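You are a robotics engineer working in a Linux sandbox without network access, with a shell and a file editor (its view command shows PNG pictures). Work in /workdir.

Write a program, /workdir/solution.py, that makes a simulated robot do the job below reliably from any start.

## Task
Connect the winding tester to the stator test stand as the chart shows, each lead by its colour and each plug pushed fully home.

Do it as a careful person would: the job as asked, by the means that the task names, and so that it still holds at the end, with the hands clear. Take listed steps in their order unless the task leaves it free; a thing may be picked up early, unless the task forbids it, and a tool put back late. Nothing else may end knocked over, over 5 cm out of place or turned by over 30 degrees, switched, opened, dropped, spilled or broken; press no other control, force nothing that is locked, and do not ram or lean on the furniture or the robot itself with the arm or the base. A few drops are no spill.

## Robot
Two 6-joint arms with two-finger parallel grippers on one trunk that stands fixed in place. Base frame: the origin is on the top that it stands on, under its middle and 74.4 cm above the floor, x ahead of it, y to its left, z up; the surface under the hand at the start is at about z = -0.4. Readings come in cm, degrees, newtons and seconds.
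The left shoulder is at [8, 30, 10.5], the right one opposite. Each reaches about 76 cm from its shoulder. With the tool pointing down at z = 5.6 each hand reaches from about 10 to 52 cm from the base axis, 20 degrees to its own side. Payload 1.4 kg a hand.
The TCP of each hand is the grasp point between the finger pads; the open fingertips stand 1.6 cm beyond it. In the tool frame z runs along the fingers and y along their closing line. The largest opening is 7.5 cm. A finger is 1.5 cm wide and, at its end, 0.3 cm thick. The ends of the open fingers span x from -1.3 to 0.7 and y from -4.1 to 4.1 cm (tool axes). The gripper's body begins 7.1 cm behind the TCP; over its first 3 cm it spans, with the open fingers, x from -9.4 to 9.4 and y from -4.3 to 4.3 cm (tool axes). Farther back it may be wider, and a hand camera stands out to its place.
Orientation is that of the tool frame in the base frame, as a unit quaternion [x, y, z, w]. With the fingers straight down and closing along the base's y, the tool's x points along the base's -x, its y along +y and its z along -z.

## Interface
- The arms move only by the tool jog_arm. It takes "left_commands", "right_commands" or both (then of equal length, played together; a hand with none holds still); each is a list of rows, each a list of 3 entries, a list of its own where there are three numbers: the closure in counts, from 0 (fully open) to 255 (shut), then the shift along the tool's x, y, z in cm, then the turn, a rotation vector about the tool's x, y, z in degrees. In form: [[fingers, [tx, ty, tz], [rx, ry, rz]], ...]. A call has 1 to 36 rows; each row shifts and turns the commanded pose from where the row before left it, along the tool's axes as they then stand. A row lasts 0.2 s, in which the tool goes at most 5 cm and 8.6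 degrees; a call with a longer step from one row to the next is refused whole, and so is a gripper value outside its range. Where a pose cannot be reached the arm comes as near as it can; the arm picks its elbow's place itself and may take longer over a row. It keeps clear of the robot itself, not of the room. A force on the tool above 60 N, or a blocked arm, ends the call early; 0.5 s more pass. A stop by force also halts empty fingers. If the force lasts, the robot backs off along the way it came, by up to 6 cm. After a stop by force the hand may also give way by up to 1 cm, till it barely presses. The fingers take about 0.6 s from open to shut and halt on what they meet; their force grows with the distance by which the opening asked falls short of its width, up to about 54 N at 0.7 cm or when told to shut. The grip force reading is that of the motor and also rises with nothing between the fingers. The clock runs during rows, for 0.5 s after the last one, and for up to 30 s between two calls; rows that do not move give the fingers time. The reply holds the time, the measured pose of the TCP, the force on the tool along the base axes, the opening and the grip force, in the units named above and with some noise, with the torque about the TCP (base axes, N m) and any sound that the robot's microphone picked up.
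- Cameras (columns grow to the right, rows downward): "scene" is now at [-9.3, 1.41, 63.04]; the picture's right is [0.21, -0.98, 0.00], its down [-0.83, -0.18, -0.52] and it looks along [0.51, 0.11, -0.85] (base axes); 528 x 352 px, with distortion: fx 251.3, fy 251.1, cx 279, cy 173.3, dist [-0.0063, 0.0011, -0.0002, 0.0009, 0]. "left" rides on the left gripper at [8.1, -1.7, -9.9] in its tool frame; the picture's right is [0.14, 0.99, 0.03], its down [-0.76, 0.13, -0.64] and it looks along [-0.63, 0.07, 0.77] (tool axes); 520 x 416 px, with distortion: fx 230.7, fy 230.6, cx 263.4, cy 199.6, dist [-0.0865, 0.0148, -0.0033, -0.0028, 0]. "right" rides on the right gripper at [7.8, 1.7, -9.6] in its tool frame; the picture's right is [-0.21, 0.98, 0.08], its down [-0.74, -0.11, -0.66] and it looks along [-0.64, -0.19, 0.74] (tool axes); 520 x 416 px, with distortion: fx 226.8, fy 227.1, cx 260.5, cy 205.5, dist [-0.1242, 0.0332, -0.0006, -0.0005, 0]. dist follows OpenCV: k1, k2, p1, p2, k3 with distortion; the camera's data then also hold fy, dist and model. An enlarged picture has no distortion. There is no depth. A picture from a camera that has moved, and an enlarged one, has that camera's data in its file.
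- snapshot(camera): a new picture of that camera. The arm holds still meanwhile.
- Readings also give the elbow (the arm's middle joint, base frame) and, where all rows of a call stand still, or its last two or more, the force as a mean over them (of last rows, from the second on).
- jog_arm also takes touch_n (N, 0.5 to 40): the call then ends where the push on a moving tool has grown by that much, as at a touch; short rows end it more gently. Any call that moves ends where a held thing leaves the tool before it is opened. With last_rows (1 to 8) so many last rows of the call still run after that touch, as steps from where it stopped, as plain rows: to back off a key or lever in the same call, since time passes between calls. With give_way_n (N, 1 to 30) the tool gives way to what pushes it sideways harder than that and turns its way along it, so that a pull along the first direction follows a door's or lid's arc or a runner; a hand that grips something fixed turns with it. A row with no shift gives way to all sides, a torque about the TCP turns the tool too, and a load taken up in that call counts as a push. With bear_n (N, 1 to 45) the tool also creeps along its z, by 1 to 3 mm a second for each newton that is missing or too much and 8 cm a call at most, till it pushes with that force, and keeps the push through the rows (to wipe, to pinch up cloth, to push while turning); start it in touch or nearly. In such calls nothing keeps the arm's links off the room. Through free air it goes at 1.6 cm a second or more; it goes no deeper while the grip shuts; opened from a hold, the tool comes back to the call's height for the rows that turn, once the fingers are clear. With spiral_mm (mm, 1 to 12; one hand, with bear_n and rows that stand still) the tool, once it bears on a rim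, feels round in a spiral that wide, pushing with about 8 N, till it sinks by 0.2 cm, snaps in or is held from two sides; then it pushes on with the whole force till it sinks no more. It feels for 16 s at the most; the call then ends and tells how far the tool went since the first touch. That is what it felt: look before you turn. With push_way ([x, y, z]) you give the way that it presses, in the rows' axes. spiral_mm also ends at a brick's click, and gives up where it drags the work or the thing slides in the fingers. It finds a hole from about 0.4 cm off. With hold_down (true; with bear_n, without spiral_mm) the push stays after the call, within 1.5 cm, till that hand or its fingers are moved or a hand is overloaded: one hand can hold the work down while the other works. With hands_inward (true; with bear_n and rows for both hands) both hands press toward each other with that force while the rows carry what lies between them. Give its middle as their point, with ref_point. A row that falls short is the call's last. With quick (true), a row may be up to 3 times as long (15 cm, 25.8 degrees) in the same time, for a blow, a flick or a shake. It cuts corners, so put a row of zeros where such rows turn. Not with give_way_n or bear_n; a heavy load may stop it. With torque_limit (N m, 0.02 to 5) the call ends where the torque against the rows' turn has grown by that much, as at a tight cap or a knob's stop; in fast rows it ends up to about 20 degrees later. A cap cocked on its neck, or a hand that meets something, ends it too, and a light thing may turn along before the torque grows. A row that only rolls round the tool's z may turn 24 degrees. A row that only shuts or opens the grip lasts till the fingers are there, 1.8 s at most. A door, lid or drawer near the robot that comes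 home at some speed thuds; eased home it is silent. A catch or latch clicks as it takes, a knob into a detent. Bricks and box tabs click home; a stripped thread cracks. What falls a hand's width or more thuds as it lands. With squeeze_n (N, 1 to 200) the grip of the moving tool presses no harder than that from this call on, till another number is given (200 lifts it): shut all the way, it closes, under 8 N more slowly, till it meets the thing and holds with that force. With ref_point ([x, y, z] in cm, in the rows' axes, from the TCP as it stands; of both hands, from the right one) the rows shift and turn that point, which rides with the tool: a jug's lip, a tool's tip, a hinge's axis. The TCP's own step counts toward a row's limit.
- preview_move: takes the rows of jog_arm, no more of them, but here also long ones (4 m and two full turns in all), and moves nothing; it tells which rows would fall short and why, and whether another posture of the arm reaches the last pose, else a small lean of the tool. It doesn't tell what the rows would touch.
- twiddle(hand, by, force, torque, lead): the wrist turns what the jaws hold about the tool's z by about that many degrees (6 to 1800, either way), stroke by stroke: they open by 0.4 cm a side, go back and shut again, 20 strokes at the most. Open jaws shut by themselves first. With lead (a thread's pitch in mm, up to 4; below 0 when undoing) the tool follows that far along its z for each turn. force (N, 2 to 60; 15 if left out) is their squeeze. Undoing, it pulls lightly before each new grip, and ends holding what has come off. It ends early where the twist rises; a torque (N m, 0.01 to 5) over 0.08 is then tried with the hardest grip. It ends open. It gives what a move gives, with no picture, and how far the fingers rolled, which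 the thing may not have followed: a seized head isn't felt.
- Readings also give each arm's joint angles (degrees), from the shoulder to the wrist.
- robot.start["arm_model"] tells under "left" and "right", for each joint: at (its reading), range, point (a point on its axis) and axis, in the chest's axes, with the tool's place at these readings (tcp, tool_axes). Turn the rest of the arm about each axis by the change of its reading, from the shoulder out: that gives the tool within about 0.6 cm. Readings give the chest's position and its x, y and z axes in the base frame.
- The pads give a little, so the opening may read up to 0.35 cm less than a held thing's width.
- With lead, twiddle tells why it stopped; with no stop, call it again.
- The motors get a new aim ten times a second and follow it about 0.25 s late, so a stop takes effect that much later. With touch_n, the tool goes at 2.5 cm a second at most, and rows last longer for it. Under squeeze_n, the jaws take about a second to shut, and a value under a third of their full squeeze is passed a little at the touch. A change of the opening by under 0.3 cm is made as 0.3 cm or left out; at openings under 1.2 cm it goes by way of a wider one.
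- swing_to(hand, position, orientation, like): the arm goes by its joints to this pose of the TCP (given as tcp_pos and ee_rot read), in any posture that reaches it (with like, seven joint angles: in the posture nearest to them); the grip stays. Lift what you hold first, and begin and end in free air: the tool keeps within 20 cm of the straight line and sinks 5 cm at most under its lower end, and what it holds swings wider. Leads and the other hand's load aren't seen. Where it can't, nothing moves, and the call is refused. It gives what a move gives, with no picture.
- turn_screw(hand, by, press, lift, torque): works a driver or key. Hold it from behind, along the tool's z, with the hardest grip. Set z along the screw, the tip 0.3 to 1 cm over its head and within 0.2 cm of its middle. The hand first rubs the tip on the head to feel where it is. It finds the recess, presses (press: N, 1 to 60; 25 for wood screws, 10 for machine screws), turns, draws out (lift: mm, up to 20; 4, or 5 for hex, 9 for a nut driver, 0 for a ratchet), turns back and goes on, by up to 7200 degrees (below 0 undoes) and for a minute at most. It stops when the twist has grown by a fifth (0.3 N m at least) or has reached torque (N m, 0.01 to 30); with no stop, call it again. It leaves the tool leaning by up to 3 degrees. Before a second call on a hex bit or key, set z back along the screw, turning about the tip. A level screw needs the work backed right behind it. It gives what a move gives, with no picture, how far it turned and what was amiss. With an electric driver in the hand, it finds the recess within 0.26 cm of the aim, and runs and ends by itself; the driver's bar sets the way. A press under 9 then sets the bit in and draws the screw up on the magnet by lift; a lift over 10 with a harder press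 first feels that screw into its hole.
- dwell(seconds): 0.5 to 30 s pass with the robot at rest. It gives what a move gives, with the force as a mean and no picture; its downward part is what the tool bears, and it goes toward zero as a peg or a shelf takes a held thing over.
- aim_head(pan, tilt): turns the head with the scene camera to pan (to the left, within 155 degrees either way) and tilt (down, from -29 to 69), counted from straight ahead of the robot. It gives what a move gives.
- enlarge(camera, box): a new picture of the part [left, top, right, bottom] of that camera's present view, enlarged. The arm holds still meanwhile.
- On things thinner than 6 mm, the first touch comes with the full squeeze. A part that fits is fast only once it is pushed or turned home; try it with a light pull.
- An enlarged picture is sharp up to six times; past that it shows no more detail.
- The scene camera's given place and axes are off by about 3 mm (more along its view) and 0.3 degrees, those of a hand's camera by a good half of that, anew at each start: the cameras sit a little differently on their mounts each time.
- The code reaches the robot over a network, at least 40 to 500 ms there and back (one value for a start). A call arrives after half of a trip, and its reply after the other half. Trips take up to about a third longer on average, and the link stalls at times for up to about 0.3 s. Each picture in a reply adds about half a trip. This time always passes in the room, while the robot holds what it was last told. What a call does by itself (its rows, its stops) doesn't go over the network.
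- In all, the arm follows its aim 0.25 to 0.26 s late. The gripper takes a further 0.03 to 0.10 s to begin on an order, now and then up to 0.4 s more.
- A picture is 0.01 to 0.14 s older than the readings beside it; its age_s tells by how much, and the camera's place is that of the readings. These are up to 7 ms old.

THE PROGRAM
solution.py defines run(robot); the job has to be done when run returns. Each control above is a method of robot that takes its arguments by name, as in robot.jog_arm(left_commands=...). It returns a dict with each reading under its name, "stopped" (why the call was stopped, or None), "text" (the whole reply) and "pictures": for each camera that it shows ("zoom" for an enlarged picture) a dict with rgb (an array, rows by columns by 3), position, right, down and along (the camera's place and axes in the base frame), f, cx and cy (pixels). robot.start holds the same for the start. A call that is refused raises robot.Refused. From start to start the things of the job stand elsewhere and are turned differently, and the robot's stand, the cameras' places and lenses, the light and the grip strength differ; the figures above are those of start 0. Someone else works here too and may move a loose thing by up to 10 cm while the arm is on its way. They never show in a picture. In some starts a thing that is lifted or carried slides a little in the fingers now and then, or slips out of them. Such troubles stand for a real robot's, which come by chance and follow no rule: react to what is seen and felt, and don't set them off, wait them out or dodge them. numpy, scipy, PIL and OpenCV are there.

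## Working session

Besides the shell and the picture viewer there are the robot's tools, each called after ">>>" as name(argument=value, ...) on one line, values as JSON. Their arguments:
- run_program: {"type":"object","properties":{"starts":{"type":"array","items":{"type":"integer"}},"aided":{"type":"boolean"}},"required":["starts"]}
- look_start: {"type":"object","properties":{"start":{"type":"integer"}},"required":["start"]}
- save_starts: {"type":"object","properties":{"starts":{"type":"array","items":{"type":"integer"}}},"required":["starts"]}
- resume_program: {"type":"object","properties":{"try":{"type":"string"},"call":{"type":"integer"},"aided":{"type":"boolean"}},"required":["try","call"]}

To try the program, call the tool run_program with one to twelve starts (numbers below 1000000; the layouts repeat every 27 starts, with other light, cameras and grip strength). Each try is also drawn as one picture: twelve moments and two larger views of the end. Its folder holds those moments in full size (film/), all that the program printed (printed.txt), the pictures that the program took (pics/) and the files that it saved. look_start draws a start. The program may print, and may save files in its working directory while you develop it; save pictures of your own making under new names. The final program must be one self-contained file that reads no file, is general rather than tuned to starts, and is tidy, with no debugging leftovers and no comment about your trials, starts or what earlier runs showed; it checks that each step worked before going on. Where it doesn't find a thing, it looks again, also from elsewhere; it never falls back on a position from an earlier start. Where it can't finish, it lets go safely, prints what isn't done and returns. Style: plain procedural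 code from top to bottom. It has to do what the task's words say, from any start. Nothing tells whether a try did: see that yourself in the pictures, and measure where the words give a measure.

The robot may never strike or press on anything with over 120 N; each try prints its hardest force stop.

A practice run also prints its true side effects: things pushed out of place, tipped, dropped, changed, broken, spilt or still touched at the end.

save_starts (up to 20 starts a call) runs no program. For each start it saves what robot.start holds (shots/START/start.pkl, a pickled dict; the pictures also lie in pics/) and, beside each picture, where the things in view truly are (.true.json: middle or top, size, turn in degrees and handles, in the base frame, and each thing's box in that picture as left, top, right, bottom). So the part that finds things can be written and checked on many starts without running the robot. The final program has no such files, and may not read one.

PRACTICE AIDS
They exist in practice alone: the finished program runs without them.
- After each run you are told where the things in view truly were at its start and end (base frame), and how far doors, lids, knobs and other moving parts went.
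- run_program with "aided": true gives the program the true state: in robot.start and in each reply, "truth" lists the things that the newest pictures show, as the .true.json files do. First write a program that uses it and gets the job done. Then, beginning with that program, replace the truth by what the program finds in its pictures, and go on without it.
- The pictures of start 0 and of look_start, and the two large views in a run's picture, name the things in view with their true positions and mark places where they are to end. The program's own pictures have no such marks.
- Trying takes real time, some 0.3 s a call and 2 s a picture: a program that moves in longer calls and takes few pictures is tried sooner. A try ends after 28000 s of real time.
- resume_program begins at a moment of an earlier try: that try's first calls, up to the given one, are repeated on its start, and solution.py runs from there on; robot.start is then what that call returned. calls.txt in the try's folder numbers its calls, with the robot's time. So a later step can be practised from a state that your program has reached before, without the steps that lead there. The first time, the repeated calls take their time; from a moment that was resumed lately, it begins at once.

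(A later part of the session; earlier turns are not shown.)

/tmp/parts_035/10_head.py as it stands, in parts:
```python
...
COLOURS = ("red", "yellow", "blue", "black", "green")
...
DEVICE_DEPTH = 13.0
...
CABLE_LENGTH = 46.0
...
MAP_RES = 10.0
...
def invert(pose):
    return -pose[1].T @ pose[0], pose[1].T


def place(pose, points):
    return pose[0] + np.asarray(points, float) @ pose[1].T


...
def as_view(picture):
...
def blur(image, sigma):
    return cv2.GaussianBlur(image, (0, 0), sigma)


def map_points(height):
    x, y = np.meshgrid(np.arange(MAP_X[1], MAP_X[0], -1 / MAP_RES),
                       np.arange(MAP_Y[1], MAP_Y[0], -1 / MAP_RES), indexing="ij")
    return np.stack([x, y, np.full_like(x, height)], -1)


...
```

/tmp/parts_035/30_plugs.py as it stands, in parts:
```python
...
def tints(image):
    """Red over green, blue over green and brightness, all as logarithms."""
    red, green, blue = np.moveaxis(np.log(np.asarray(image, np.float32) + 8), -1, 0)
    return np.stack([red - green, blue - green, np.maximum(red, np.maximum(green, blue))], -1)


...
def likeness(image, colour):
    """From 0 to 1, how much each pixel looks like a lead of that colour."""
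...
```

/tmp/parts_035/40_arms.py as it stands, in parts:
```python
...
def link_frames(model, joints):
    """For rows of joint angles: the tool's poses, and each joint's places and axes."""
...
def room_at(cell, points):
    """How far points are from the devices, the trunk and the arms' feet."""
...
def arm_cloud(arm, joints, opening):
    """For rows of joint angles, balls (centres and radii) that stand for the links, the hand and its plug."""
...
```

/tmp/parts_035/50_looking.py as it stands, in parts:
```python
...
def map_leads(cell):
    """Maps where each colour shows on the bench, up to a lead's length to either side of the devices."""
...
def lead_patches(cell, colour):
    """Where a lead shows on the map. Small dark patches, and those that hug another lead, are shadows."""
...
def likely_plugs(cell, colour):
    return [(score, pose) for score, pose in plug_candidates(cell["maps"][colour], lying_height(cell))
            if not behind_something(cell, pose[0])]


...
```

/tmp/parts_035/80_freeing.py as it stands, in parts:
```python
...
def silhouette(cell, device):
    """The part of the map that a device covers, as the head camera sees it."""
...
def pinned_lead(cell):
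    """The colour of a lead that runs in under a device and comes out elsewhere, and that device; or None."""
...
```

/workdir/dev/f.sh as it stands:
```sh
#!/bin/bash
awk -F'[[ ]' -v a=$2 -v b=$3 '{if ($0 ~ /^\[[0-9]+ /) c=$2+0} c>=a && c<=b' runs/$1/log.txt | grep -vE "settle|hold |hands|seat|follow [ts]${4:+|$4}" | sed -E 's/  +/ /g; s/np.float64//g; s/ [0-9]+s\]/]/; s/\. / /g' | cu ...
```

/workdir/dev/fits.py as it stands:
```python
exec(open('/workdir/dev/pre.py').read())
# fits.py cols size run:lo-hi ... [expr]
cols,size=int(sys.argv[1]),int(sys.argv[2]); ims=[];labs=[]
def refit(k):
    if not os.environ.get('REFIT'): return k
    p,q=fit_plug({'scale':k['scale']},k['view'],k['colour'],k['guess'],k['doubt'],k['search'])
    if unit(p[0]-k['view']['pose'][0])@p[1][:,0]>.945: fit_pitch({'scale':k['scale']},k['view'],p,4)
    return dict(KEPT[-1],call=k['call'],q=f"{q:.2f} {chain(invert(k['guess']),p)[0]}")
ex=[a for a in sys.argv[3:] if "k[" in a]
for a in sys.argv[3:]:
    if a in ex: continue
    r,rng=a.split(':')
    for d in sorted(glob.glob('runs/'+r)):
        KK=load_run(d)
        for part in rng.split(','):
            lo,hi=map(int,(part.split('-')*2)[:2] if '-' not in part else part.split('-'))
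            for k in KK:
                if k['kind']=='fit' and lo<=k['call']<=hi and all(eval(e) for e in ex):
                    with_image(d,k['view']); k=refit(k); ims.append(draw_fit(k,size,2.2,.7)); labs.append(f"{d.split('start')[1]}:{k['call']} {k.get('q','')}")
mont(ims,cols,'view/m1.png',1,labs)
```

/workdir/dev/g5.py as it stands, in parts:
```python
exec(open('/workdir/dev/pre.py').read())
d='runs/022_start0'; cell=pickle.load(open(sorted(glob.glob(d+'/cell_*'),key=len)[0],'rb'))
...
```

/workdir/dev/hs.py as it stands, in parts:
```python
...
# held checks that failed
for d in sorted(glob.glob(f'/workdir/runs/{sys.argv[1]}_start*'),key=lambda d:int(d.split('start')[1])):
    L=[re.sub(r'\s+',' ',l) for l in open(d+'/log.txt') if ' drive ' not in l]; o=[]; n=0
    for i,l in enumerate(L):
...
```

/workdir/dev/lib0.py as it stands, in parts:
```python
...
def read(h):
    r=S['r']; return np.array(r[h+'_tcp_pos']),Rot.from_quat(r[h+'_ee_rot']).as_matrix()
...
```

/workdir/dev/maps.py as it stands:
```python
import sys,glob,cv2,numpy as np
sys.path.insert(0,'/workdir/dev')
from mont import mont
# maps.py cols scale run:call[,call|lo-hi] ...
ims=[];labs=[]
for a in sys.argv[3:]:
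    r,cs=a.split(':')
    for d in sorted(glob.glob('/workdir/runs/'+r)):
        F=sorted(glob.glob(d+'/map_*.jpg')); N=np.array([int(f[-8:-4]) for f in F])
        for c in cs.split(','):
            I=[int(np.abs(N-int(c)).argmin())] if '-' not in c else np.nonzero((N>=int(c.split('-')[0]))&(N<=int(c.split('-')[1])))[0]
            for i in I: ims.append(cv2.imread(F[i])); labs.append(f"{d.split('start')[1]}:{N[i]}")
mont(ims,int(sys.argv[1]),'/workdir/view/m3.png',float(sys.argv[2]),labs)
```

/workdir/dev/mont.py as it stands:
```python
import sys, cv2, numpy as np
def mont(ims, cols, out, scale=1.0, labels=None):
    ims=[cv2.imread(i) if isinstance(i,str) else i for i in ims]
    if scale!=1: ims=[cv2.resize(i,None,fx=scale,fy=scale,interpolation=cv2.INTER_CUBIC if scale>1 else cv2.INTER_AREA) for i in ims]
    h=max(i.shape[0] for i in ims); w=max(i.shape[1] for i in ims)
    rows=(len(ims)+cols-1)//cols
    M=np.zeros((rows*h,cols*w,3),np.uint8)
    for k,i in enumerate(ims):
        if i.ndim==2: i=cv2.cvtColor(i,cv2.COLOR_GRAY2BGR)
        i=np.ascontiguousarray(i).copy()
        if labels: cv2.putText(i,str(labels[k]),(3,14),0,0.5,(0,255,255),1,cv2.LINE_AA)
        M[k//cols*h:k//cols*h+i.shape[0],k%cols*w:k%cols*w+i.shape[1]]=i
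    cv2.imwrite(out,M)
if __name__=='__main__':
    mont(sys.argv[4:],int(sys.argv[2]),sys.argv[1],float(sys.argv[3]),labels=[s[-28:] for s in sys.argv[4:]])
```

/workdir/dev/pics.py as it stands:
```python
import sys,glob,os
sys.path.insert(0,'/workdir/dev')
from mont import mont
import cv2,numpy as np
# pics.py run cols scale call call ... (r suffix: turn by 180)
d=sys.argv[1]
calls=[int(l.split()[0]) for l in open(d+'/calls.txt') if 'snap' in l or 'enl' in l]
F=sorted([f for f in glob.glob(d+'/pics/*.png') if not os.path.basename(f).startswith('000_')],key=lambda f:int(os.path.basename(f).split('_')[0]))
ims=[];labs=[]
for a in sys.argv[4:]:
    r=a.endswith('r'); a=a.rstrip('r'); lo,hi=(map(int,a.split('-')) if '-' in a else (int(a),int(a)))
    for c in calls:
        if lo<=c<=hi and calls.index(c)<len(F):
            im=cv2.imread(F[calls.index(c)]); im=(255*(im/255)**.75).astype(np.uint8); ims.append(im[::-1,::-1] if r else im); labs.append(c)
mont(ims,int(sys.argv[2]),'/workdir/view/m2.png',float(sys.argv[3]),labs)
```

```bash
cd /workdir && python3 dev/fits.py 9 175 035_start8:196-196 035_start8:719-719 035_start8:766-766 035_start27:303-303 035_start28:340-340 035_start28:378-378 035_start28:913-913 035_start29:183-183 035_start29:594-594 035_start29:694-694 035_start29:826-826 035_start32:224-224 035_start32:318-318 035_start32:1036-1036 035_start34:87-87 035_start34:188-188 035_start34:377-377 035_start34:652-652 035_start34:691-691 035_start34:730-730 035_start34:842-842 035_start36:184-184 035_start36:290-290 035_start36:828-828 035_start42:272-272 035_start42:765-765 035_start43:161-161
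```

```text
(no output)
```

View /workdir/view/m1.png

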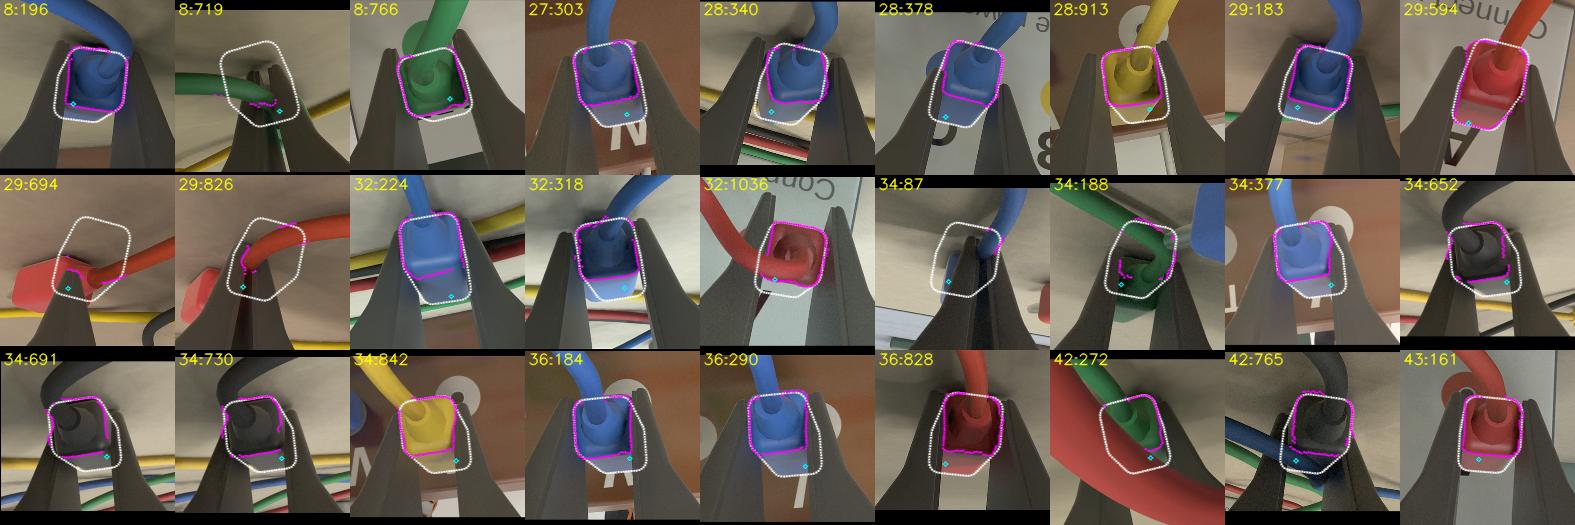

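```bash
cd /workdir && cat > dev/fh.py <<'EOF'
import sys,glob,re
# hole search sequences: fh.py RUN [all]
for d in sorted(glob.glob(f'/workdir/runs/{sys.argv[1]}_start*'),key=lambda d:int(d.split('start')[1])):
    o=[]; sits=''; n=0
    for l in open(d+'/log.txt'):
        w=re.sub(r'[][]',' ',l).split()
        if len(w)<3: continue
        if w[2]=='sits': sits=f"{w[0]} a{w[4]} u{w[5]} p{float(w[6]):.0f}"; o=[]; n=0
        if w[2]=='==': o=[]; n=0; sits=w[0]
        f=lambda v:','.join(f'{float(x)*100:.0f}' for x in v)
        if w[2]=='FED': n+=w[-2]=='2.50'; o.append((f"|{f(w[7:9])}: " if w[-2]=='2.50' else '')+f(w[10:13])); c=w[3][:3]
        if w[2]=='PUSH' and sum('P' in x for x in o)<4: o.append(f"P{w[5]}:"+f(w[6:9]))
        if o and (w[2]=='SETBACK' or w[2]=='SNAP' and (n>2 or 'all' in sys.argv)) and n: print(d.split('start')[1],c,sits,' '.join(o),w[2][:4]); o=[]
EOF
python3 dev/fh.py 035 | cut -c1-520
```

```text
8 red 354 a-0.70 u-0.22 p0 |0,10: -52,-20,13 -34,2,-49 |0,10: -94,-25,14 -95,-49,-72 |0,10: -50,12,-3 -33,5,-52 |0,20: -92,-38,61 |0,0: -43,7,34 -30,5,-51 |0,10: -96,-104,127 |12,10: -95,-25,7 |-12,10: -45,9,-0 -33,2,-65 |0,35: -89,-36,41 |0,-15: -44,9,21 SETB
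28 blu 216 a-0.60 u0.24 p1 |0,10: 29,1,6 P6:25,-0,-13 P8:22,0,-16 P10:17,-1,-42 P12:12,81,-345 SETB
30 yel 572 a-0.31 u0.07 p1 |0,10: 28,2,7 P6:57,1,-54 SETB
32 gre 488 a0.07 u-0.04 p0 |0,10: 3,1,-2 149,3,-1 P6:157,2,-7 P8:157,2,-9 P10:158,2,-12 P12:158,2,-14 SETB
34 yel 980 a-0.04 u0.04 p7 |0,10: -11,-18,-13 -1,-99,-97 |0,10: -9,-16,-19 -2,-102,-106 |0,10: -7,-13,-33 |0,20: -9,-13,-12 -2,-99,-86 |0,0: -4,3,-34 -2,-85,-101 |0,10: -5,-0,-33 |12,10: -2,19,-26 |-12,10: -8,-14,-37 |0,35: -2,-6,39 43,-0,51 P6:46,-0,40 P8:55,-0,28 P10:93,0,-22 SETB
36 blu 226 a-0.61 u0.02 p-2 |0,10: 32,-3,11 P6:-56,6,-348 SETB
38 blu 550 a-0.72 u0.01 p2 |0,10: 33,8,3 P6:82,2,-45 SETB
40 blu 158 a-0.71 u0.04 p2 |0,10: 42,9,5 P6:7,70,-206 SETB
40 gre 419 a-0.37 u0.01 p2 |0,10: -5,44,53 |0,10: -5,14,45 |0,10: 36,-2,2 P6:47,-7,-88 SETB
42 blu 374 a-0.38 u0.10 p2 |0,10: 30,11,8 P6:23,10,-20 P8:-32,90,-332 SETB
42 blu 441 a-0.64 u0.30 p2 |0,10: 26,-20,2 P6:-49,58,-293 SETB
42 blu 511 a-0.48 u0.12 p2 |0,10: 31,6,10 P6:-26,74,-277 SETB
42 blu 579 a-0.68 u0.15 p2 |0,10: 44,2,-0 P6:42,10,-16 P8:40,10,-19 P10:13,47,-345 SETB
42 bla 815 a0.44 u-0.14 p6 |0,10: -40,-1,-54 |0,10: -39,-8,-51 |0,10: -40,-4,-50 |0,20: -40,5,-23 |0,0: -40,-5,-43 |0,10: -40,-8,-50 |12,10: -40,14,-49 |-12,10: -40,-13,-37 |0,35: -40,1,-7 |0,-15: -40,-8,-78 SETB
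43 blu 374 a-0.80 u0.19 p2 |0,10: 34,-13,4 P6:27,42,-196 SETB
43 blu 513 a-0.26 u0.04 p2 |0,10: 29,1,3 P6:66,-0,-24 P6:95,1,-30 P8:113,2,-27 P10:125,6,-23 SETB
43 bla 798 a0.06 u-0.02 p2 |0,10: 23,-1,7 93,-3,7 P6:110,-3,4 P8:128,-4,-3 SETB
43 yel 952 a-0.77 u0.06 p2 |0,10: 30,1,7 P6:75,-8,-48 SETB
43 yel 1134 a-0.54 u0.12 p1 |0,10: 10,8,-10 64,4,4 P6:118,5,2 P8:129,7,-5 SETB
```

```bash
cd /workdir && python3 dev/fh.py 035 all | grep SNAP | sed -E 's/ P(1[0-9]|8):[-0-9,]+//g; s/ SNAP//; s/\|0,10: /|/g; s/ u[-0-9.]+//' | awk '{$3="";print}' | paste - - | cut -c1-200
```

```text
8 blu  a-0.10 p1 |39,0,4 P6:91,-1,-31 P6:121,-1,-42	8 blu  a-0.34 p-2 |32,0,3 P6:119,1,1
8 red  a-0.14 p1 |20,-1,4 104,-0,7 P6:117,-0,2	8 red  a0.08 p1 |19,1,6 94,0,5 P6:111,-1,-4 P6:125,-1,-6
8 gre  a-0.07 p4 |31,4,8 P6:117,1,-10 P6:132,1,-13	8 gre  a-0.07 p1 |15,1,7 95,1,7 P6:114,1,0
8 bla  a-0.06 p1 |29,-1,4 P6:95,1,-2	8 bla  a0.64 p2 |31,2,5 P6:71,0,-21 P6:101,1,-23
8 yel  a-0.29 p4 |29,-0,5 P6:93,2,-1	8 yel  a0.40 p1 |16,-0,7 98,0,6 P6:113,1,-16
27 gre  a-0.22 p-3 |-4,1,11 100,4,18 P6:114,2,6	27 gre  a0.13 p-0 |12,-1,8 102,-1,-14 P6:117,-2,-17
27 blu  a-0.25 p1 |25,-3,4 P6:110,-1,3	27 blu  a-0.71 p-2 |43,-2,8 P6:155,-6,-8
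27 red  a-0.31 p1 |-22,-25,31 44,0,20 P6:55,1,17	27 red  a-0.14 p1 |17,-2,4 103,-2,5 P6:124,-2,4
27 bla  a0.11 p1 |13,-0,-5 87,2,-4 P6:116,1,-5	27 bla  a0.16 p1 |30,3,5 P6:128,2,-3
27 yel  a0.10 p3 |20,1,5 111,2,6 P6:148,2,4	27 yel  a-0.46 p1 |-13,40,-32 |1,4,-3 79,-2,-0 P6:112,-2,-14
28 blu  a-0.27 p1 |27,-0,3 P6:136,1,1	28 red  a-0.22 p2 |33,4,-1 P6:142,9,-12 P6:185,11,-16
28 red  a-0.39 p-4 |29,1,6 P6:129,-0,2	28 gre  a0.11 p2 |28,2,2 P6:138,1,-0
28 gre  a-0.09 p2 |18,3,5 98,1,1 P6:111,1,-8	28 bla  a-0.14 p3 |44,10,2 P6:165,11,0
28 bla  a-0.55 p1 |25,1,3 129,-0,6 P6:152,-1,-7	28 yel  a-0.54 p1 |26,0,3 P6:111,1,-3
28 yel  a-0.38 p1 |42,9,2 P6:161,9,-8	28 blu  a0.24 p0 |41,3,2 P6:171,4,-2
29 blu  a-0.25 p2 |38,-0,4 P6:170,-2,-1	29 blu  a-0.86 p1 |46,8,18 P6:170,10,-9
29 gre  a0.00 p1 |-4,2,1 111,0,9 P6:152,-1,3	29 gre  a-0.42 p-2 |5,-48,-9 |40,8,6 P6:180,8,-8
29 bla  a0.25 p1 |26,1,4 P6:159,3,4	29 bla  a0.26 p0 |26,2,4 P6:155,1,4
29 red  a0.11 p-0 |27,2,3 P6:156,1,2	32 blu  a-0.09 p1 |36,1,3 P6:146,-0,0
32 blu  a-0.66 p3 |50,-9,5 P6:200,-10,-5	32 gre  a0.10 p0 |17,-3,4 117,-5,6 P6:149,-4,4
32 bla  a0.25 p-0 |31,-0,5 P6:156,0,7	32 bla  a-0.04 p-5 |30,3,5 P6:157,-1,4
32 red  a-0.13 p2 |36,3,6 P6:140,3,-1	34 gre  a-0.72 p1 |38,9,-4 P6:127,10,-8
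34 gre  a-0.02 p-1 |25,2,4 107,0,3 P6:119,0,-4	34 blu  a-0.76 p2 |19,12,-6 158,10,-3 P6:173,9,-19
34 blu  a-0.24 p-1 |32,-4,3 P6:122,-5,-3	34 red  a-0.31 p1 |28,2,6 P6:110,2,-1
34 red  a-0.51 p2 |36,9,1 P6:123,7,-27	34 bla  a-0.25 p1 |1,5,1 93,6,6 P6:110,5,-1
34 bla  a-0.19 p0 |35,-6,3 P6:112,-9,-2	34 yel  a-0.31 p2 |28,-1,4 P6:102,-1,-1
36 blu  a-0.34 p-1 |30,-1,5 P6:136,-1,-0	36 yel  a-0.30 p2 |34,-2,7 P6:128,-2,-7
36 yel  a0.09 p1 |-3,2,2 125,-0,8 P6:133,-1,7	36 gre  a0.11 p1 |33,0,5 P6:164,2,3
36 gre  a-0.11 p-2 |26,5,4 P6:103,4,1	36 red  a-0.05 p1 |27,-1,5 P6:157,-1,1
36 red  a-0.42 p1 |23,-4,4 98,-1,8 P6:113,-1,2	36 bla  a-0.10 p2 |36,-4,4 P6:121,-7,-7
36 bla  a0.47 p1 |4,3,14 118,-0,7 P6:168,-2,1	38 gre  a0.15 p1 |2,6,-4 80,4,6 P6:113,3,3
38 gre  a-0.26 p3 |9,21,2 71,0,-1 P6:122,1,-6	38 red  a-0.15 p0 |37,-3,3 P6:119,-3,-3
38 red  a-0.52 p-1 |19,-3,-1 115,-8,3 P6:132,-3,-15 P6:146,-4,-22	38 blu  a-0.33 p1 |31,2,1 P6:110,-0,-13
38 bla  a-0.22 p2 |28,4,5 P6:105,3,1	40 blu  a-0.45 p2 |24,-3,15 97,-7,-1 P6:110,-8,-46
40 blu  a-0.16 p1 |33,5,2 P6:112,3,-3	40 bla  a0.39 p1 |23,2,3 92,0,5 P6:109,-1,1
40 bla  a0.36 p1 |-15,5,-56 |22,27,4 94,26,7 P6:108,24,3	40 gre  a0.41 p1 |17,-4,5 91,-2,7 P6:104,-4,-0
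40 gre  a-0.29 p-1 |21,4,6 106,2,5 P6:116,3,-3	42 red  a0.16 p2 |28,3,3 P6:112,1,3
42 red  a-0.01 p-0 |30,-2,2 P6:140,-2,2	42 gre  a0.20 p-1 |21,1,3 99,4,5 P6:127,5,2
42 gre  a0.22 p1 |35,0,2 P6:139,0,3	42 bla  a0.10 p1 |38,1,2 P6:133,1,3
43 red  a-0.16 p1 |35,-3,4 P6:112,-1,-3	43 red  a-0.00 p1 |18,-0,4 93,1,6 P6:106,-0,3
43 gre  a0.54 p0 |19,2,7 110,1,4 P6:127,2,2	43 gre  a-0.70 p2 |34,-3,6 P6:109,-6,-2
43 blu  a-0.24 p-3 |30,0,2 P6:89,-3,-19	43 bla  a0.23 p1 |9,2,-2 13,-2,-1 14,-2,-1 P6:16,-3,-0
43 yel  a-0.47 p1 |9,2,-4 114,-3,7 P6:129,-4,-4	
```

```bash
cd /workdir && dev/f.sh 035_start43 492 512 "sight|ready" | cut -c1-200; grep -h "leant" runs/035_start43/log.txt | head -1; dev/f.sh 035_start28 335 342 "sight|ready"; grep -h "can't take" runs/035_start*/log.txt | cut -c1-400 | head -2; grep -h -B2 "can't take" runs/035_start*/log.txt | grep drive | cut -c1-80 | awk 'NR%2==0'
```

```text
[492] drive l 4 q [ 13 -8 149 33 63 114.] lead [-0.36 0.01 1.06 -0.18 0.01 -0.19] tcp [25.61, 13.97, 1.54] F [1.6, 0.5, 0.7] w 1.26
[493] drive l 3 q [ 13 -13 144 41 63 114.] lead [-0.1 -0.53 -0.12 0.92 -0.03 -0.07] tcp [26.01, 13.9, 4.61] F [0.0, -0.1, -2.2] w 1.26
[494] drive l 2 q [ 13 -15 140 48 63 114.] lead [-0.04 -0.85 -0.47 1.42 -0.05 -0.11] tcp [26.01, 13.94, 7.12] F [-0.7, -0.9, -2.2] w 1.26
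[494] spot [26 6 0.3] 30.00 1.26 0.90
[494] travel left 1.64 0 12.23 [26.11 6.07 7.09]
[495] drive l 2 q [ 15 -10 135 51 63 109.] lead [ 0.52 0.36 -0.55 1.16 0.72 -1.52] tcp [26.52, 13.04, 7.45] F [-2.2, -0.1, -1.4] w 1.26
[496] drive l 2 q [ 19 -1 124 57 64 97.] lead [ 0.28 0.54 -0.4 1.23 0.8 -1.77] tcp [26.86, 11.0, 8.13] F [-3.1, 1.9, -0.6] w 1.26
[497] drive l 2 q [ 23 8 114 63 64 86.] lead [ 0.19 0.58 -0.13 0.74 0.72 -1.79] tcp [26.96, 9.15, 8.35] F [-3.9, 1.9, -1.4] w 1.26
[498] drive l 2 q [ 26 17 104 70 65 74.] lead [ 0.39 1.16 -0.57 0.78 0.74 -1.78] tcp [26.87, 7.54, 8.17] F [-4.9, 2.5, -1.2] w 1.26
[499] drive l 2 q [30 26 94 75 65 62.] lead [ 0.14 0.92 -0.4 1.22 0.74 -1.86] tcp [26.79, 5.7, 7.38] F [-4.7, 2.1, -1.1] w 1.26
[500] drive l 4 q [30 28 98 70 65 61.] lead [-0.06 1.14 1.15 -1.46 0.33 -0.02] tcp [26.53, 5.92, 4.84] F [0.0, 0.2, 2.2] w 1.26
[501] SAYS the left forearm leant on something, up to 5 N
[501] drive l 3 q [ 30 30 101 66 65 61.] lead [-0.04 1.27 1.26 -1.91 0.43 -0.66] tcp [26.36, 6.04, 2.23] F [-0.5, 0.7, 3.3] w 1.26
[502] SAYS the left forearm leant on something, up to 7 N
[502] drive l 3 q [ 30 30 101 66 65 61.] lead [-0.11 1.3 1.25 -1.85 0.42 -0.66] tcp [26.35, 6.01, 2.23] F [0.4, -0.2, 3.0] w 1.33
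[503] SAYS the left forearm leant on something, up to 7 N
[503] drive l 22 q [ 65 17 114 55 129 100.] lead [0.1 1.72 1.02 0.04 0.35 0.51] tcp [25.32, 5.82, 1.06] F [0.2, 2.0, 4.6] w 1.33
[503] pivot -28.06 17.73 pad [-0.13 0.09 0 ] grip 4.80 1.33
[504] drive l 2 q [ 65 17 114 55 130 100.] lead [0.09 1.63 1.11 0.34 0.1 0.41] tcp [25.45, 5.69, 1.07] F [-0.3, 2.0, 3.5] w 1.63
[504] parted 1.58 1.63 0.10
[505] drive l 4 q [ 65 17 114 55 130 100.] lead [0.11 1.56 1.12 0.09 0.15 0.4 ] tcp [25.4, 5.79, 1.04] F [-0.7, 3.8, 4.5] w 1.26
[505] rel [-0.18 0 0.34] 40.50 [-0.7, 3.8, 4.5]
[506] drive l 2 q [ 65 17 114 55 129 100.] lead [-0.03 0.19 0.23 -0.02 0.11 0.01] tcp [25.42, 5.76, 1.07] F [0.9, -1.0, 0.2] w 1.26
[507] held blue [ 0.6 0 -0.06] 0.72 [-0.32 -0 0.06]
[507] pitch 1.60 4.12 5.83
[507] sits True -0.29 0.06 2.10
[508] drive l 3 q [ 65 15 111 61 130 100.] lead [-0.01 -0.92 -0.47 1 -0.05 0.09] tcp [25.55, 5.63, 3.78] F [0.5, 0.6, -3.0] w 1.26
[509] drive l 2 q [ 65 13 106 67 129 100.] lead [ 0.02 -0.98 -0.32 1 -0.01 0.09] tcp [25.59, 5.55, 6.56] F [0.5, -0.1, -2.2] w 1.26
[509] travel left 0.00 0 53.40 [37.26 6.97 6.76]
[510] drive l 2 q [ 59 13 107 60 127 89.] lead [ 0.07 -1.44 1.29 -2.21 -1.11 -2.52] tcp [28.14, 5.89, 5.8] F [1.6, -5.4, 0.1] w 1.26
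[511] drive l 2 q [ 50 13 107 47 123 67.] lead [ 0 -1.66 1.65 -2.38 -1.14 -2.46] tcp [32.94, 6.21, 5.54] F [3.1, -5.4, 0.6] w 1.26
[512] drive l 2 q [ 43 13 109 36 119 49.] lead [-0.16 -1.5 1.4 -2.3 -1.19 -2.4 ] tcp [37.44, 7.47, 5.95] F [4.3, -4.9, -0.4] w 1.26
[501 764s] SAYS the left forearm leant on something, up to 5 N
[335] drive l 3 q [47 42 80 71 66 61.] lead [-0.06 1.11 0.72 -1.1 0.06 0.26] tcp [23.61, -4.05, 2.27] F [-2.9, 3.0, 2.5] w 1.28
[336] drive l 23 q [ 77 26 101 52 130 94.] lead [-0.09 2.23 1.02 1.22 0.94 0.63] tcp [21.78, -4.45, 1.16] F [-0.8, 0.2, 6.3] w 1.33
[336] pivot -27.69 18.18 pad [-0.49 0.14 -0.26] grip 4.60 1.33
[337] SAYS left hand out of reach, approached as far as the arm can: row 1 (row 1: the arm can't take that pose from this posture; short by 0.0 cm and 4.0 degrees)
[337] parted 1.58 1.68 5.90
[338] drive l 4 q [ 77 26 101 53 130 93.] lead [-0.1 2.36 1.07 0.85 0.94 0.72] tcp [21.75, -4.35, 1.26] F [-0.3, -1.3, 0.5] w 1.65
[338] rel [-0.02 0 0.21] 39.82 [-0.3, -1.3, 0.5]
[339] drive l 2 q [ 77 23 106 48 130 93.] lead [-0 3.34 -4.43 5.01 -0.08 0.71] tcp [21.77, -4.2, 1.33] F [-1.0, -4.5, 2.3] w 1.65
[340] held blue [0.12 0.14 0.05] 0.26 [ 0.33 -0.14 -0.19]
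[341] drive l 2 q [ 77 20 110 42 130 92.] lead [-0.09 3.36 -4.37 5.15 -0.03 0.9 ] tcp [21.73, -4.1, 1.46] F [-2.0, -6.3, 1.9] w 1.62
[341] !! SNAG [-0 3 -4 5 -0 1.]
[342] drive l 3 q [ 76 21 108 45 130 92.] lead [ 0.28 5.39 -6.73 8.08 0.18 1.71] tcp [21.9, -4.26, 1.65] F [-0.9, 5.4, 0.0] w 1.62
[337 624s] SAYS left hand out of reach, approached as far as the arm can: row 1 (row 1: the arm can't take that pose from this posture; short by 0.0 cm and 4.0 degrees)
[901 1887s] SAYS right hand out of reach, approached as far as the arm can: row 1 (row 1: the arm can't take that pose from this posture; short by 0.0 cm and 3.0 degrees)
[900 1884s]     drive r 14 q [ 31.   7. 128.  44. 129.  93.] lead [-0.11  1.46  
[179 284s]     drive l 7 q [ 36.  21. 110.  18.  58. -45.] lead [ 0.06  0.16  2.
[264 436s]     drive r 11 q [ 75.  25. 107.   2.  90.  -0.] lead [-0.22  1.4   1
```

```bash
cd /workdir && grep -h -A1 "can't take" runs/035_start*/log.txt | grep -c parted; dev/lg.sh 035_start30 0 64 "travel|gauge|candidate|ready" | cut -c1-150 | head -40; cat parts/20_panels.py | sed -n 1,173p
```

```text
7
[15 15s] panel tester [43.85 3.9 0.56 0.98] 0.07 0.11
[16 15s] panel stand [ 42.03 -24.17 0.5 0.99] 0.10 0.43
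[20 19s] chart tester [0 1 2 3 4] [0 1 2 3 4] [0.98 0.92 0.93 0.98 0.92] 0.59
[20 19s] chart stand [0 1 2 3 4] [1 2 3 4 0] [0.97 0.97 0.9 0.94 0.95] 0.24
[60 62s] #### ROUND 1 {'tester': {}, 'stand': {}}
[62 62s] hold right 1.17 (('z12r27a2.5c4.9s15', ([20., 37., 60., 54., 62., -6.])), ([-0.1, 0. , -1. ]))
[62 62s] hold left 1.22 (('z12r29a2.6c2.3s16', ([12., 41., 60., 46., 47., -6.])), ([-0.1, 0. , -1. ]))
[62 62s] hands blue tester {'left': (0.7736162904189159), 'right': (0.7347292699514282)}
[62 62s] grip -0.78 left [[180. 14. 24. 0.3]]
[63 62s] hold left 2.05 (('z13r43a0.3c0.5s15', ([ 39., 56., 72., -45., 45., 7.])), ([-0.86, 0. , -0.51]))
[63 62s] hands blue stand {'left': (-8.188552060252466), 'right': (1.0481905452477736)}
[63 62s] grip 1.27 right [[0. 0. 0. 0.3]]
[64 62s] == PLUG blue stand right right fwd
# ---------------------------------------------------------------- the two panels
# A panel's frame lies at its middle socket: x into the device, y to the left, z up.

def socket_places(device):
    return np.outer(np.arange(2, -3, -1) * SOCKET_PITCH * device["scale"], [0, 1, 0])


def panel_pose(cell, x, y, yaw, scale):
    return np.array([x, y, cell["table"] + SOCKET_HEIGHT * scale]), turn([0, 0, yaw])


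def find_socket_rows(cell, views):
    """Rough poses of the devices, from rows of five evenly spaced discs."""
    height = cell["table"] + SOCKET_HEIGHT
    image, seen = table_map(views, height)
    image = np.log(blur(image, 0.8) + 12)
    steps = np.array([np.roll(image, np.round(5.0 * way).astype(int), (0, 1))
                      - np.roll(image, np.round(11.0 * way).astype(int), (0, 1)) for way in circle(12)])
    mean = steps.mean(0)
    contrast = np.linalg.norm(mean, axis=-1)
    spread = np.sort(np.linalg.norm(steps - mean, axis=-1), axis=0)[:10].mean(0)
    score = contrast / (contrast + 3 * spread + 0.15) * seen
    peaks = (score == ndimage.maximum_filter(score, 15)) & (score > 0.42)
    spots = map_points(height)[peaks]
    near = ndimage.maximum_filter(score, 3)
    found = {}
    for first, last in itertools.permutations(spots, 2):
        across = first - last
        scale = np.linalg.norm(across) / (4 * SOCKET_PITCH)
        if not 0.85 < scale < 1.1 or abs(across[0]) > 1.2 * across[1]:
            continue
        pixels = map_pixels(np.linspace(first, last, 5))
        scores = np.sort(sample(near, pixels))
        kind = "stand" if sample(mean, pixels).mean() > 0 else "tester"
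        if scores[1] > 0.42 and scores.mean() > found.get(kind, {"score": 0})["score"]:
            middle = (first + last) / 2
            found[kind] = {"kind": kind, "score": scores.mean(), "scale": scale, "plugged": {}, "slides_at": np.inf,
                           "pose": panel_pose(cell, middle[0], middle[1], heading(across) - 90, scale)}
    return found


def panel_grid(device, margin=0.0):
    """Points of the panel's face in its own frame, as the rows and columns of a picture."""
    half = round(DEVICE_WIDTH / 2 * device["scale"] * PRINT_RES)
    top = round((PANEL_HEIGHT[device["kind"]] - SOCKET_HEIGHT) * device["scale"] * PRINT_RES)
    bottom = round(SOCKET_HEIGHT * device["scale"] * PRINT_RES)
    extra = round(margin * PRINT_RES)
    z, y = np.mgrid[top + extra:-bottom - extra - 1:-1, half + extra:-half - extra - 1:-1] / PRINT_RES
    return np.stack([np.zeros_like(y), y, z], -1)


def panel_pixels(grid, points):
    return (grid[0, 0, 1:] - np.asarray(points)[..., 1:]) * PRINT_RES


def disc_centre(image, guess, radius):
    """Centre of the disc whose rim lies about that far from the guess, and how unround it is."""
    ways = circle(48)
    radii = np.arange(0.62 * radius, 1.38 * radius, 0.5)
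    profile = sample(image, guess + ways[:, None] * radii[:, None])
    slope = np.linalg.norm(np.gradient(profile, axis=1), axis=-1)
    best = slope[:, 1:-1].argmax(1) + 1
    each = np.arange(len(ways))
    rim = ways * (radii[best] + 0.5 * peak_offset(*(slope[each, best + k] for k in (-1, 0, 1))))[:, None]
    fit = least_squares(lambda c: np.linalg.norm(rim - c[:2], axis=1) - c[2], [0, 0, radius],
                        loss="cauchy", f_scale=0.7)
    return guess + fit.x[:2], np.median(np.abs(fit.fun))


def measure_panel(cell, device, view):
    """Refines a device's pose in a close picture and keeps its print. False if it doesn't fit."""
    for _ in range(3):
        grid = panel_grid(device)
        image = blur(resample(view, place(device["pose"], grid))[0], 1.0)
        discs = [disc_centre(image, guess, DISC_RADIUS * device["scale"] * PRINT_RES)
                 for guess in panel_pixels(grid, socket_places(device))]
        centres = np.array([np.r_[0, grid[0, 0, 1:] - centre / PRINT_RES] for centre, _ in discs])
        seen = project(view, place(device["pose"], centres))

        def misfit(guess):
            sockets = place(panel_pose(cell, *guess), socket_places({"scale": guess[3]}))
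            return (project(view, sockets) - seen).ravel()

        fit = least_squares(misfit, [*device["pose"][0][:2], heading(device["pose"][1][:, 0]), device["scale"]])
        device.update(pose=panel_pose(cell, *fit.x), scale=fit.x[3])
    grid = panel_grid(device)
    image, inside = resample(view, place(device["pose"], grid))
    note("panel", device["kind"], fit.x, np.abs(fit.fun).max(), max(d[1] for d in discs))  #DBG
    if np.abs(fit.fun).max() > 1.0 or max(unround for _, unround in discs) > 0.8:
        return False
    sockets = panel_pixels(grid, socket_places(device)).round().astype(int)
    allowed = np.zeros(image.shape[:2], np.uint8)
    allowed[22:-22, 22:-22] = inside[22:-22, 22:-22] > 16
    for socket in sockets:
        cv2.circle(allowed, socket.tolist(), 24, 0, -1)
    corners = cv2.goodFeaturesToTrack(blur(image.mean(-1), 1.5), 70, 0.02, 13, mask=allowed, blockSize=15)
    marks = [(*socket, 22) for socket in sockets] + [(*corner, 14) for corner in corners[:, 0].astype(int)]
    device.update(print=image, marks=marks)
    return True


def match_scores(image, device, mark, reach):
    """Correlation of one patch of the print with a picture of the panel that has a margin of reach."""
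    column, row, half = mark
    rows, columns = device["print"].shape[:2]
    top, bottom = max(row - half, 0), min(row + half + 1, rows)
    left, right = max(column - half, 0), min(column + half + 1, columns)
    return cv2.matchTemplate(image[top:bottom + 2 * reach, left:right + 2 * reach],
                             blur(device["print"], 1.0)[top:bottom, left:right], cv2.TM_CCOEFF_NORMED)


def match_marks(device, view, camera, reach):
    """For each mark of the print: its place on the panel and its correlation round where it should show."""
    image, inside = resample({**view, "pose": camera}, panel_grid(device, reach / PRINT_RES))
    image[inside < 0] = image.mean((0, 1))
    image = blur(image, 1.0) + np.indices(image.shape).sum(0).astype(np.float32) % 2
    grid = panel_grid(device)
    return (np.array([grid[row, column] for column, row, _ in device["marks"]]),
            np.array([match_scores(image, device, mark, reach) for mark in device["marks"]]))


def fit_camera(view, camera, expected, points, shifts, noise):
    """The camera pose that explains marks seen shifted on the panel, held loosely to the expected one."""
    seen = project({**view, "pose": camera}, points - np.c_[np.zeros(len(shifts)), shifts] / PRINT_RES)
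    per_cm = view["f"][0] / np.linalg.norm(points - camera[0], axis=1, keepdims=True)

    def misfit(change):
        pose = nudge(camera, change)
        error = (project({**view, "pose": pose}, points) - seen) / per_cm / noise
        return np.r_[error.ravel(), gap(expected[0], pose) / expected[1]]

    fit = least_squares(misfit, np.zeros(6), loss="soft_l1")
    fit = least_squares(misfit, fit.x, loss="cauchy", f_scale=1.5)
    return nudge(camera, fit.x), np.linalg.norm(fit.fun[:-6].reshape(-1, 2), axis=1) * noise


def locate_camera(device, view, doubt):
    """Pose of a hand's camera in the panel's frame, found from the print, or None.

    doubt is how many degrees the view's own pose may be off."""
    camera = chain(invert(device["pose"]), view["pose"])
    expected = camera, np.r_[[5.0] * 3, [doubt] * 3]
    reach = 90
    points, scores = match_marks(device, view, camera, reach)
    votes = ndimage.maximum_filter(np.clip(scores - 0.55, 0, 1) ** 2, (1, 7, 7))[:, ::2, ::2]
    spread = -(points - points.mean(0))[:, 1:] * PRINT_RES
    best = 0, None
    for slant, stretch in itertools.product(np.arange(-5, 6) * 0.025, np.arange(-3, 4) * 0.03):
        shifts = stretch * spread + slant * spread[:, ::-1] * [-1, 1]
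        total = sum(np.roll(vote, -np.round(shift[::-1] / 2).astype(int), (0, 1))
                    for vote, shift in zip(votes, shifts))
        if total.max() > best[0]:
            best = total.max(), shifts + 2 * np.array(np.unravel_index(total.argmax(), total.shape))[::-1] - reach
    if best[1] is None:
        return None
    camera, _ = fit_camera(view, camera, expected, points, best[1], 0.5)
    for reach, noise in ((12, 0.08), (6, 0.03), (4, 0.02)):
        points, scores = match_marks(device, view, camera, reach)
        kept, shifts = [], []
        for point, score in zip(points, scores):
            row, column = np.unravel_index(score.argmax(), score.shape)
            if score.max() > 0.78 and 0 < row < 2 * reach and 0 < column < 2 * reach:
                kept.append(point)
                shifts.append([column - reach + peak_offset(*score[row, column - 1:column + 2]),
                               row - reach + peak_offset(*score[row - 1:row + 2, column])])
        if len(kept) < 5:
            return None
        camera, errors = fit_camera(view, camera, expected, np.array(kept), np.array(shifts), noise)
    good = np.array(kept)[errors < 0.06]
    STAT.update(marks=len(points), kept=len(kept), good=len(good), med=round(float(np.median(errors)), 3))  #DBG
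    return camera if len(good) >= max(5, 0.6 * len(kept)) and np.ptp(good[:, 1]) > 3.5 else None
```

```bash
cd /workdir && python3 dev/pics.py runs/035_start30 3 1 17-19
```

```text
(no output)
```

View /workdir/view/m2.png

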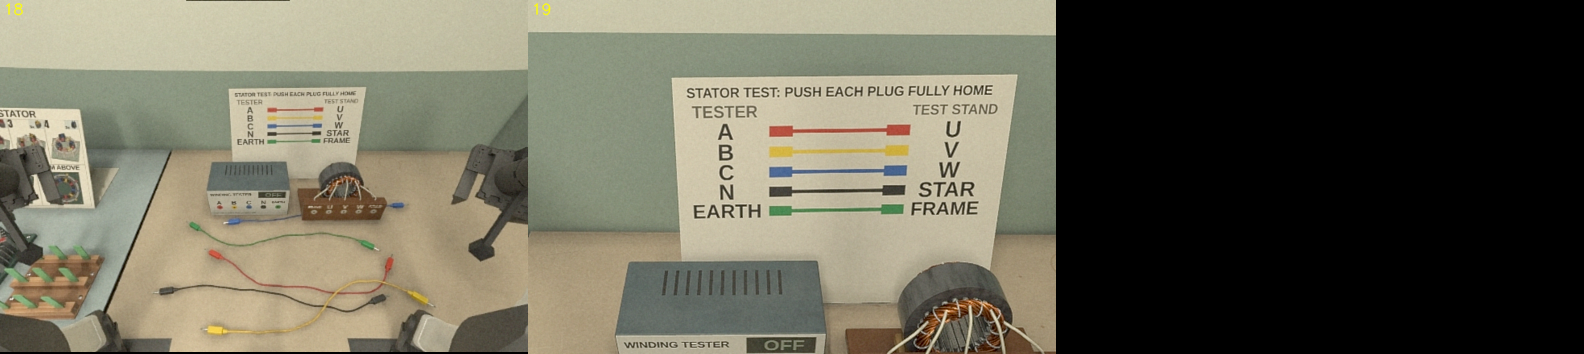

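```bash
cd /workdir && grep -E "arm fit|follow" runs/035_start30/log.txt | sed -n '5p;10,17p' | cut -c1-200; ls runs/035_start30/map_* | head -4; python3 dev/maps.py 2 0.7 035_start30:60,123; grep -h " panel " runs/035_start*/log.txt | cut -d']' -f2- | paste - - 
```

```text
[32 38s] arm fit left [-0.86  0.31  0.67 -0.65 -0.26 -1.5  -0.34  0.02  0.03 -0.03  0.01  0.06  0.33 -0.02  0.1 ] 9.51
[43 57s] arm fit right [ 0.08  1.07  0.35  0.53 -0.15  2.08  0.67 -0.09 -0.16 -0.16  0.04  0.11 -0.74  0.83  0.1 ] 18.36
[45 62s] follow tester (0, 0) [43.85  3.9   0.56] {'calls': 45, 'pics': 24, 'marks': 60, 'kept': 60, 'good': 60, 'med': 0.002}
[46 62s] follow stand (0, 0) [ 42.03 -24.17   0.51] {'calls': 46, 'pics': 25, 'marks': 17, 'kept': 17, 'good': 17, 'med': 0.001}
[53 62s] follow tester (0, 0) [43.85  3.9   0.56] {'calls': 53, 'pics': 32, 'marks': 60, 'kept': 60, 'good': 60, 'med': 0.002}
[54 62s] follow stand (0, 0) [ 42.03 -24.17   0.51] {'calls': 54, 'pics': 33, 'marks': 17, 'kept': 17, 'good': 17, 'med': 0.002}
[92 122s] follow tester (0, 0) [43.85  3.9   0.56] {'calls': 92, 'pics': 46, 'marks': 60, 'kept': 60, 'good': 60, 'med': 0.001, 'round': 1, 'merit': np.float32(0.8894828)}
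[117 122s] follow FAILED stand
[161 191s] follow tester (0, 0) [43.85  3.9   0.56] {'calls': 161, 'pics': 84, 'marks': 60, 'kept': 60, 'good': 60, 'med': 0.002, 'round': 2, 'merit': np.float32(0.8926664)}
runs/035_start30/map_0052.jpg
runs/035_start30/map_0060.jpg
runs/035_start30/map_0123.jpg
runs/035_start30/map_0192.jpg
 panel tester [ 47.43  12.7  -17.96   0.98] 0.04 0.11	 panel stand [ 40.94 -20.12  -6.29   0.99] 0.03 0.09
 panel stand [ 49.24 -15.96   9.74   0.94] 0.05 0.17	 panel tester [42.19  9.2   7.41  0.94] 0.12 0.37
 panel stand [ 49.25 -15.96   9.78   0.94] 0.08 0.15	 panel tester [43.34 11.06  3.33  0.94] 0.05 0.13
 panel tester [ 50.13  15.36 -12.02   0.95] 0.07 0.14	 panel stand [ 42.21 -15.17  -6.73   0.95] 0.05 0.12
 panel tester [43.85  3.9   0.56  0.98] 0.07 0.11	 panel stand [ 42.03 -24.17   0.5    0.99] 0.10 0.43
 panel tester [ 45.81  21.8  -10.15   0.98] 0.06 0.15	 panel stand [ 42.08 -11.91  -2.68   0.98] 0.06 0.13
 panel tester [ 45.85  18.8  -10.64   0.92] 0.10 0.12	 panel stand [ 42.17 -11.43  -8.87   0.92] 0.09 0.14
 panel stand [ 49.41 -15.92  15.01   0.98] 0.06 0.14	 panel tester [43.97 11.23 14.    0.99] 0.09 0.11
 panel tester [45.54 17.63 -2.93  0.95] 0.08 0.10	 panel stand [ 42.17 -14.55  12.69   0.95] 0.04 0.12
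 panel tester [47.19 10.46 -9.36  0.93] 0.08 0.14	 panel stand [ 43.98 -14.48 -13.93   0.93] 0.08 0.17
 panel tester [ 48.33   8.39 -15.34   0.94] 0.06 0.13	 panel stand [ 45.48 -25.87  14.67   0.94] 0.08 0.11
 panel tester [44.06  7.84  7.31  0.96] 0.10 0.09	 panel stand [ 44.57 -21.9   17.48   0.96] 0.09 0.15
 panel tester [45.17  8.67 -8.07  1.  ] 0.10 0.12	 panel stand [ 39.91 -19.34 -20.18   1.  ] 0.12 0.13
```

View /workdir/view/m3.png

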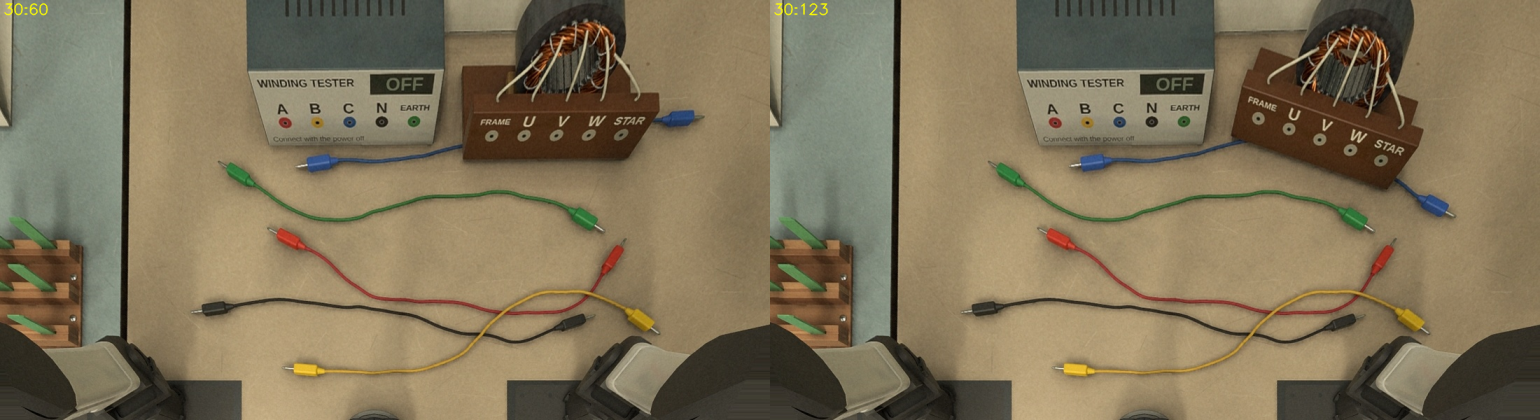

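```bash
cd /workdir && cat > /tmp/t14.py <<'EOF'
exec(open('/workdir/dev/pre.py').read())
cell=pickle.load(open('runs/035_start30/cell_60.pkl','rb'))
image=cv2.imread('runs/035_start30/map_0052.jpg')[...,::-1].astype(np.float32)
middle = np.mean([device["pose"][0] for device in cell["devices"].values()], axis=0)
seen = np.abs(map_points(0) - middle)[..., 1] < CABLE_LENGTH
cell["maps"] = {colour: likeness(blur(image, 1.0), colour) * seen for colour in COLOURS}
print(pinned_lead(cell) and pinned_lead(cell)[0])
print([(round(s,2),p[0].round()) for s,p in likely_plugs(cell,'blue')])
devices = list(cell["devices"].values()); device=cell['devices']['stand']
distances = [ndimage.distance_transform_edt(~silhouette(cell, d)) / MAP_RES for d in devices]; away=distances[[d is device for d in devices].index(True)]
depth = place(invert(device["pose"]), map_points(0))[..., 0]
shown = lead_patches(cell, 'blue') & (depth < 0.9 * DEVICE_DEPTH) & ((np.min(distances, axis=0) > 0.3) | (depth < 0.2))
pieces, n = ndimage.label(ndimage.binary_dilation(shown, iterations=6))
for p in range(1,n+1): print(p,map_points(0)[pieces==p].mean(0),away[shown&(pieces==p)].min(),away[pieces==p].max())
# forearm
cell=pickle.load(open(sorted(glob.glob('runs/035_start43/cell_47*.pkl'))[0],'rb')); arm=cell['left']
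for q in ([30,28,98,70,65,61],[30,30,101,66,65,61]):
    c,r=arm_cloud(arm,np.array(q,float),1.3); d=room_at(cell,c)[0]-r; i=np.argsort(d)[:3]; print(i,len(d),d[i],c[0][i].round(1),r[i])
    print(link_frames(arm['fitted'],np.array(q,float))[1][:,0].round(1))
print(cell['devices']['tester']['pose'][0])
EOF
python3 /tmp/t14.py
```

```text
None
[(np.float32(1.22), array([ 47., -44.,   0.])), (np.float32(1.08), array([41.,  9.,  0.]))]
1 [ 47.13 -42.84   0.  ] 0.6708203932499369 5.458937625582473
2 [40.81  8.1   0.  ] 17.90111728356641 22.81074308302998
[94 43 95] 96 [3.37 4.36 5.56] [[39.5 10.2 16.3]
 [39.6  8.6  8.6]
 [34.8 11.2 14.1]] [4. 0. 4.]
[[ 5.3 30.1  6.4]
 [ 7.  29.1 10.5]
 [17.6 23.  33.9]
 [37.8 11.2 24.4]
 [39.5 10.2 16.3]
 [34.8 11.2 14.1]]
[94 45 43] 96 [1.66 4.55 4.66] [[39.3 10.3 13.8]
 [36.9 12.7  6.2]
 [39.2  8.8  6.1]] [4. 0. 0.]
[[ 5.3 30.1  6.4]
 [ 7.  29.1 10.5]
 [18.3 22.6 33.4]
 [37.7 11.3 22. ]
 [39.3 10.3 13.8]
 [34.6 11.4 11.7]]
[44.06  7.85  3.18]
```

```bash
cd /workdir && cat >> dev/pre.py <<'EOF'

def pic_view(f):
    j=json.load(open(f[:-4]+'.json')); j['rgb']=cv2.imread(f)[...,::-1]; return as_view(j)
def call_pics(d):
    calls=[int(l.split()[0]) for l in open(d+'/calls.txt') if 'snap' in l or 'enl' in l]
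    F=sorted([f for f in glob.glob(d+'/pics/*.png') if not os.path.basename(f).startswith('000_')],key=lambda f:int(os.path.basename(f).split('_')[0]))
    return dict(zip(calls,F[int(os.environ.get('OFF',0)):]))
def cell_at(d,call):
    C=sorted(glob.glob(d+'/cell_*.pkl'),key=lambda f:int(f.split('_')[-1][:-4]))
    return pickle.load(open(([f for f in C if int(f.split('_')[-1][:-4])>=call] or C[-1:])[0],'rb'))
def remap(d,call):
    global scan_bench,keep_map
    call=min((int(f[-8:-4]) for f in glob.glob(d+'/map_*.jpg')),key=lambda c:abs(c-call))
    P=call_pics(d); cell=cell_at(d,call); got=[]
    scan_bench=lambda cell:[pic_view(P[c]) for c in range(call-5,call+1)]; keep_map=got.append
    map_leads(cell); return cell,got[0]
EOF
cat > /tmp/t15.py <<'EOF'
exec(open('/workdir/dev/pre.py').read())
ims=[];labs=[]
COL={'red':(0,0,255),'yellow':(0,220,255),'blue':(255,80,0),'black':(0,0,0),'green':(0,170,0)}
for s,c in [(30,60),(27,727),(28,600),(29,711),(32,928),(34,922),(8,800),(36,600),(42,740),(43,1053),(29,60),(34,60)]:
    cell,im=remap(f'runs/035_start{s}',c); o=np.full(im.shape,255,np.uint8)
    for k in COLOURS: o[lead_patches(cell,k)]=COL[k]
    g=np.median(tints(im[250:500,300:800]).reshape(-1,3),axis=0)
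    ims.append(o[100:,50:-50]); labs.append(f'{s}:{c}'); print(s,g)
mont(ims,4,'view/m3.png',.4,labs)
EOF
python3 /tmp/t15.py
```

```text
30 [ 0.12 -0.27  5.15]
27 [ 0.18 -0.32  5.02]
28 [ 0.08 -0.23  5.14]
29 [ 0.15 -0.2   5.03]
32 [ 0.12 -0.2   5.4 ]
34 [ 0.03 -0.19  5.16]
8 [ 0.04 -0.29  4.84]
36 [ 0.1  -0.21  4.81]
42 [ 0.12 -0.24  5.19]
43 [ 0.08 -0.18  5.08]
29 [ 0.15 -0.2   5.03]
34 [ 0.04 -0.19  5.16]
```

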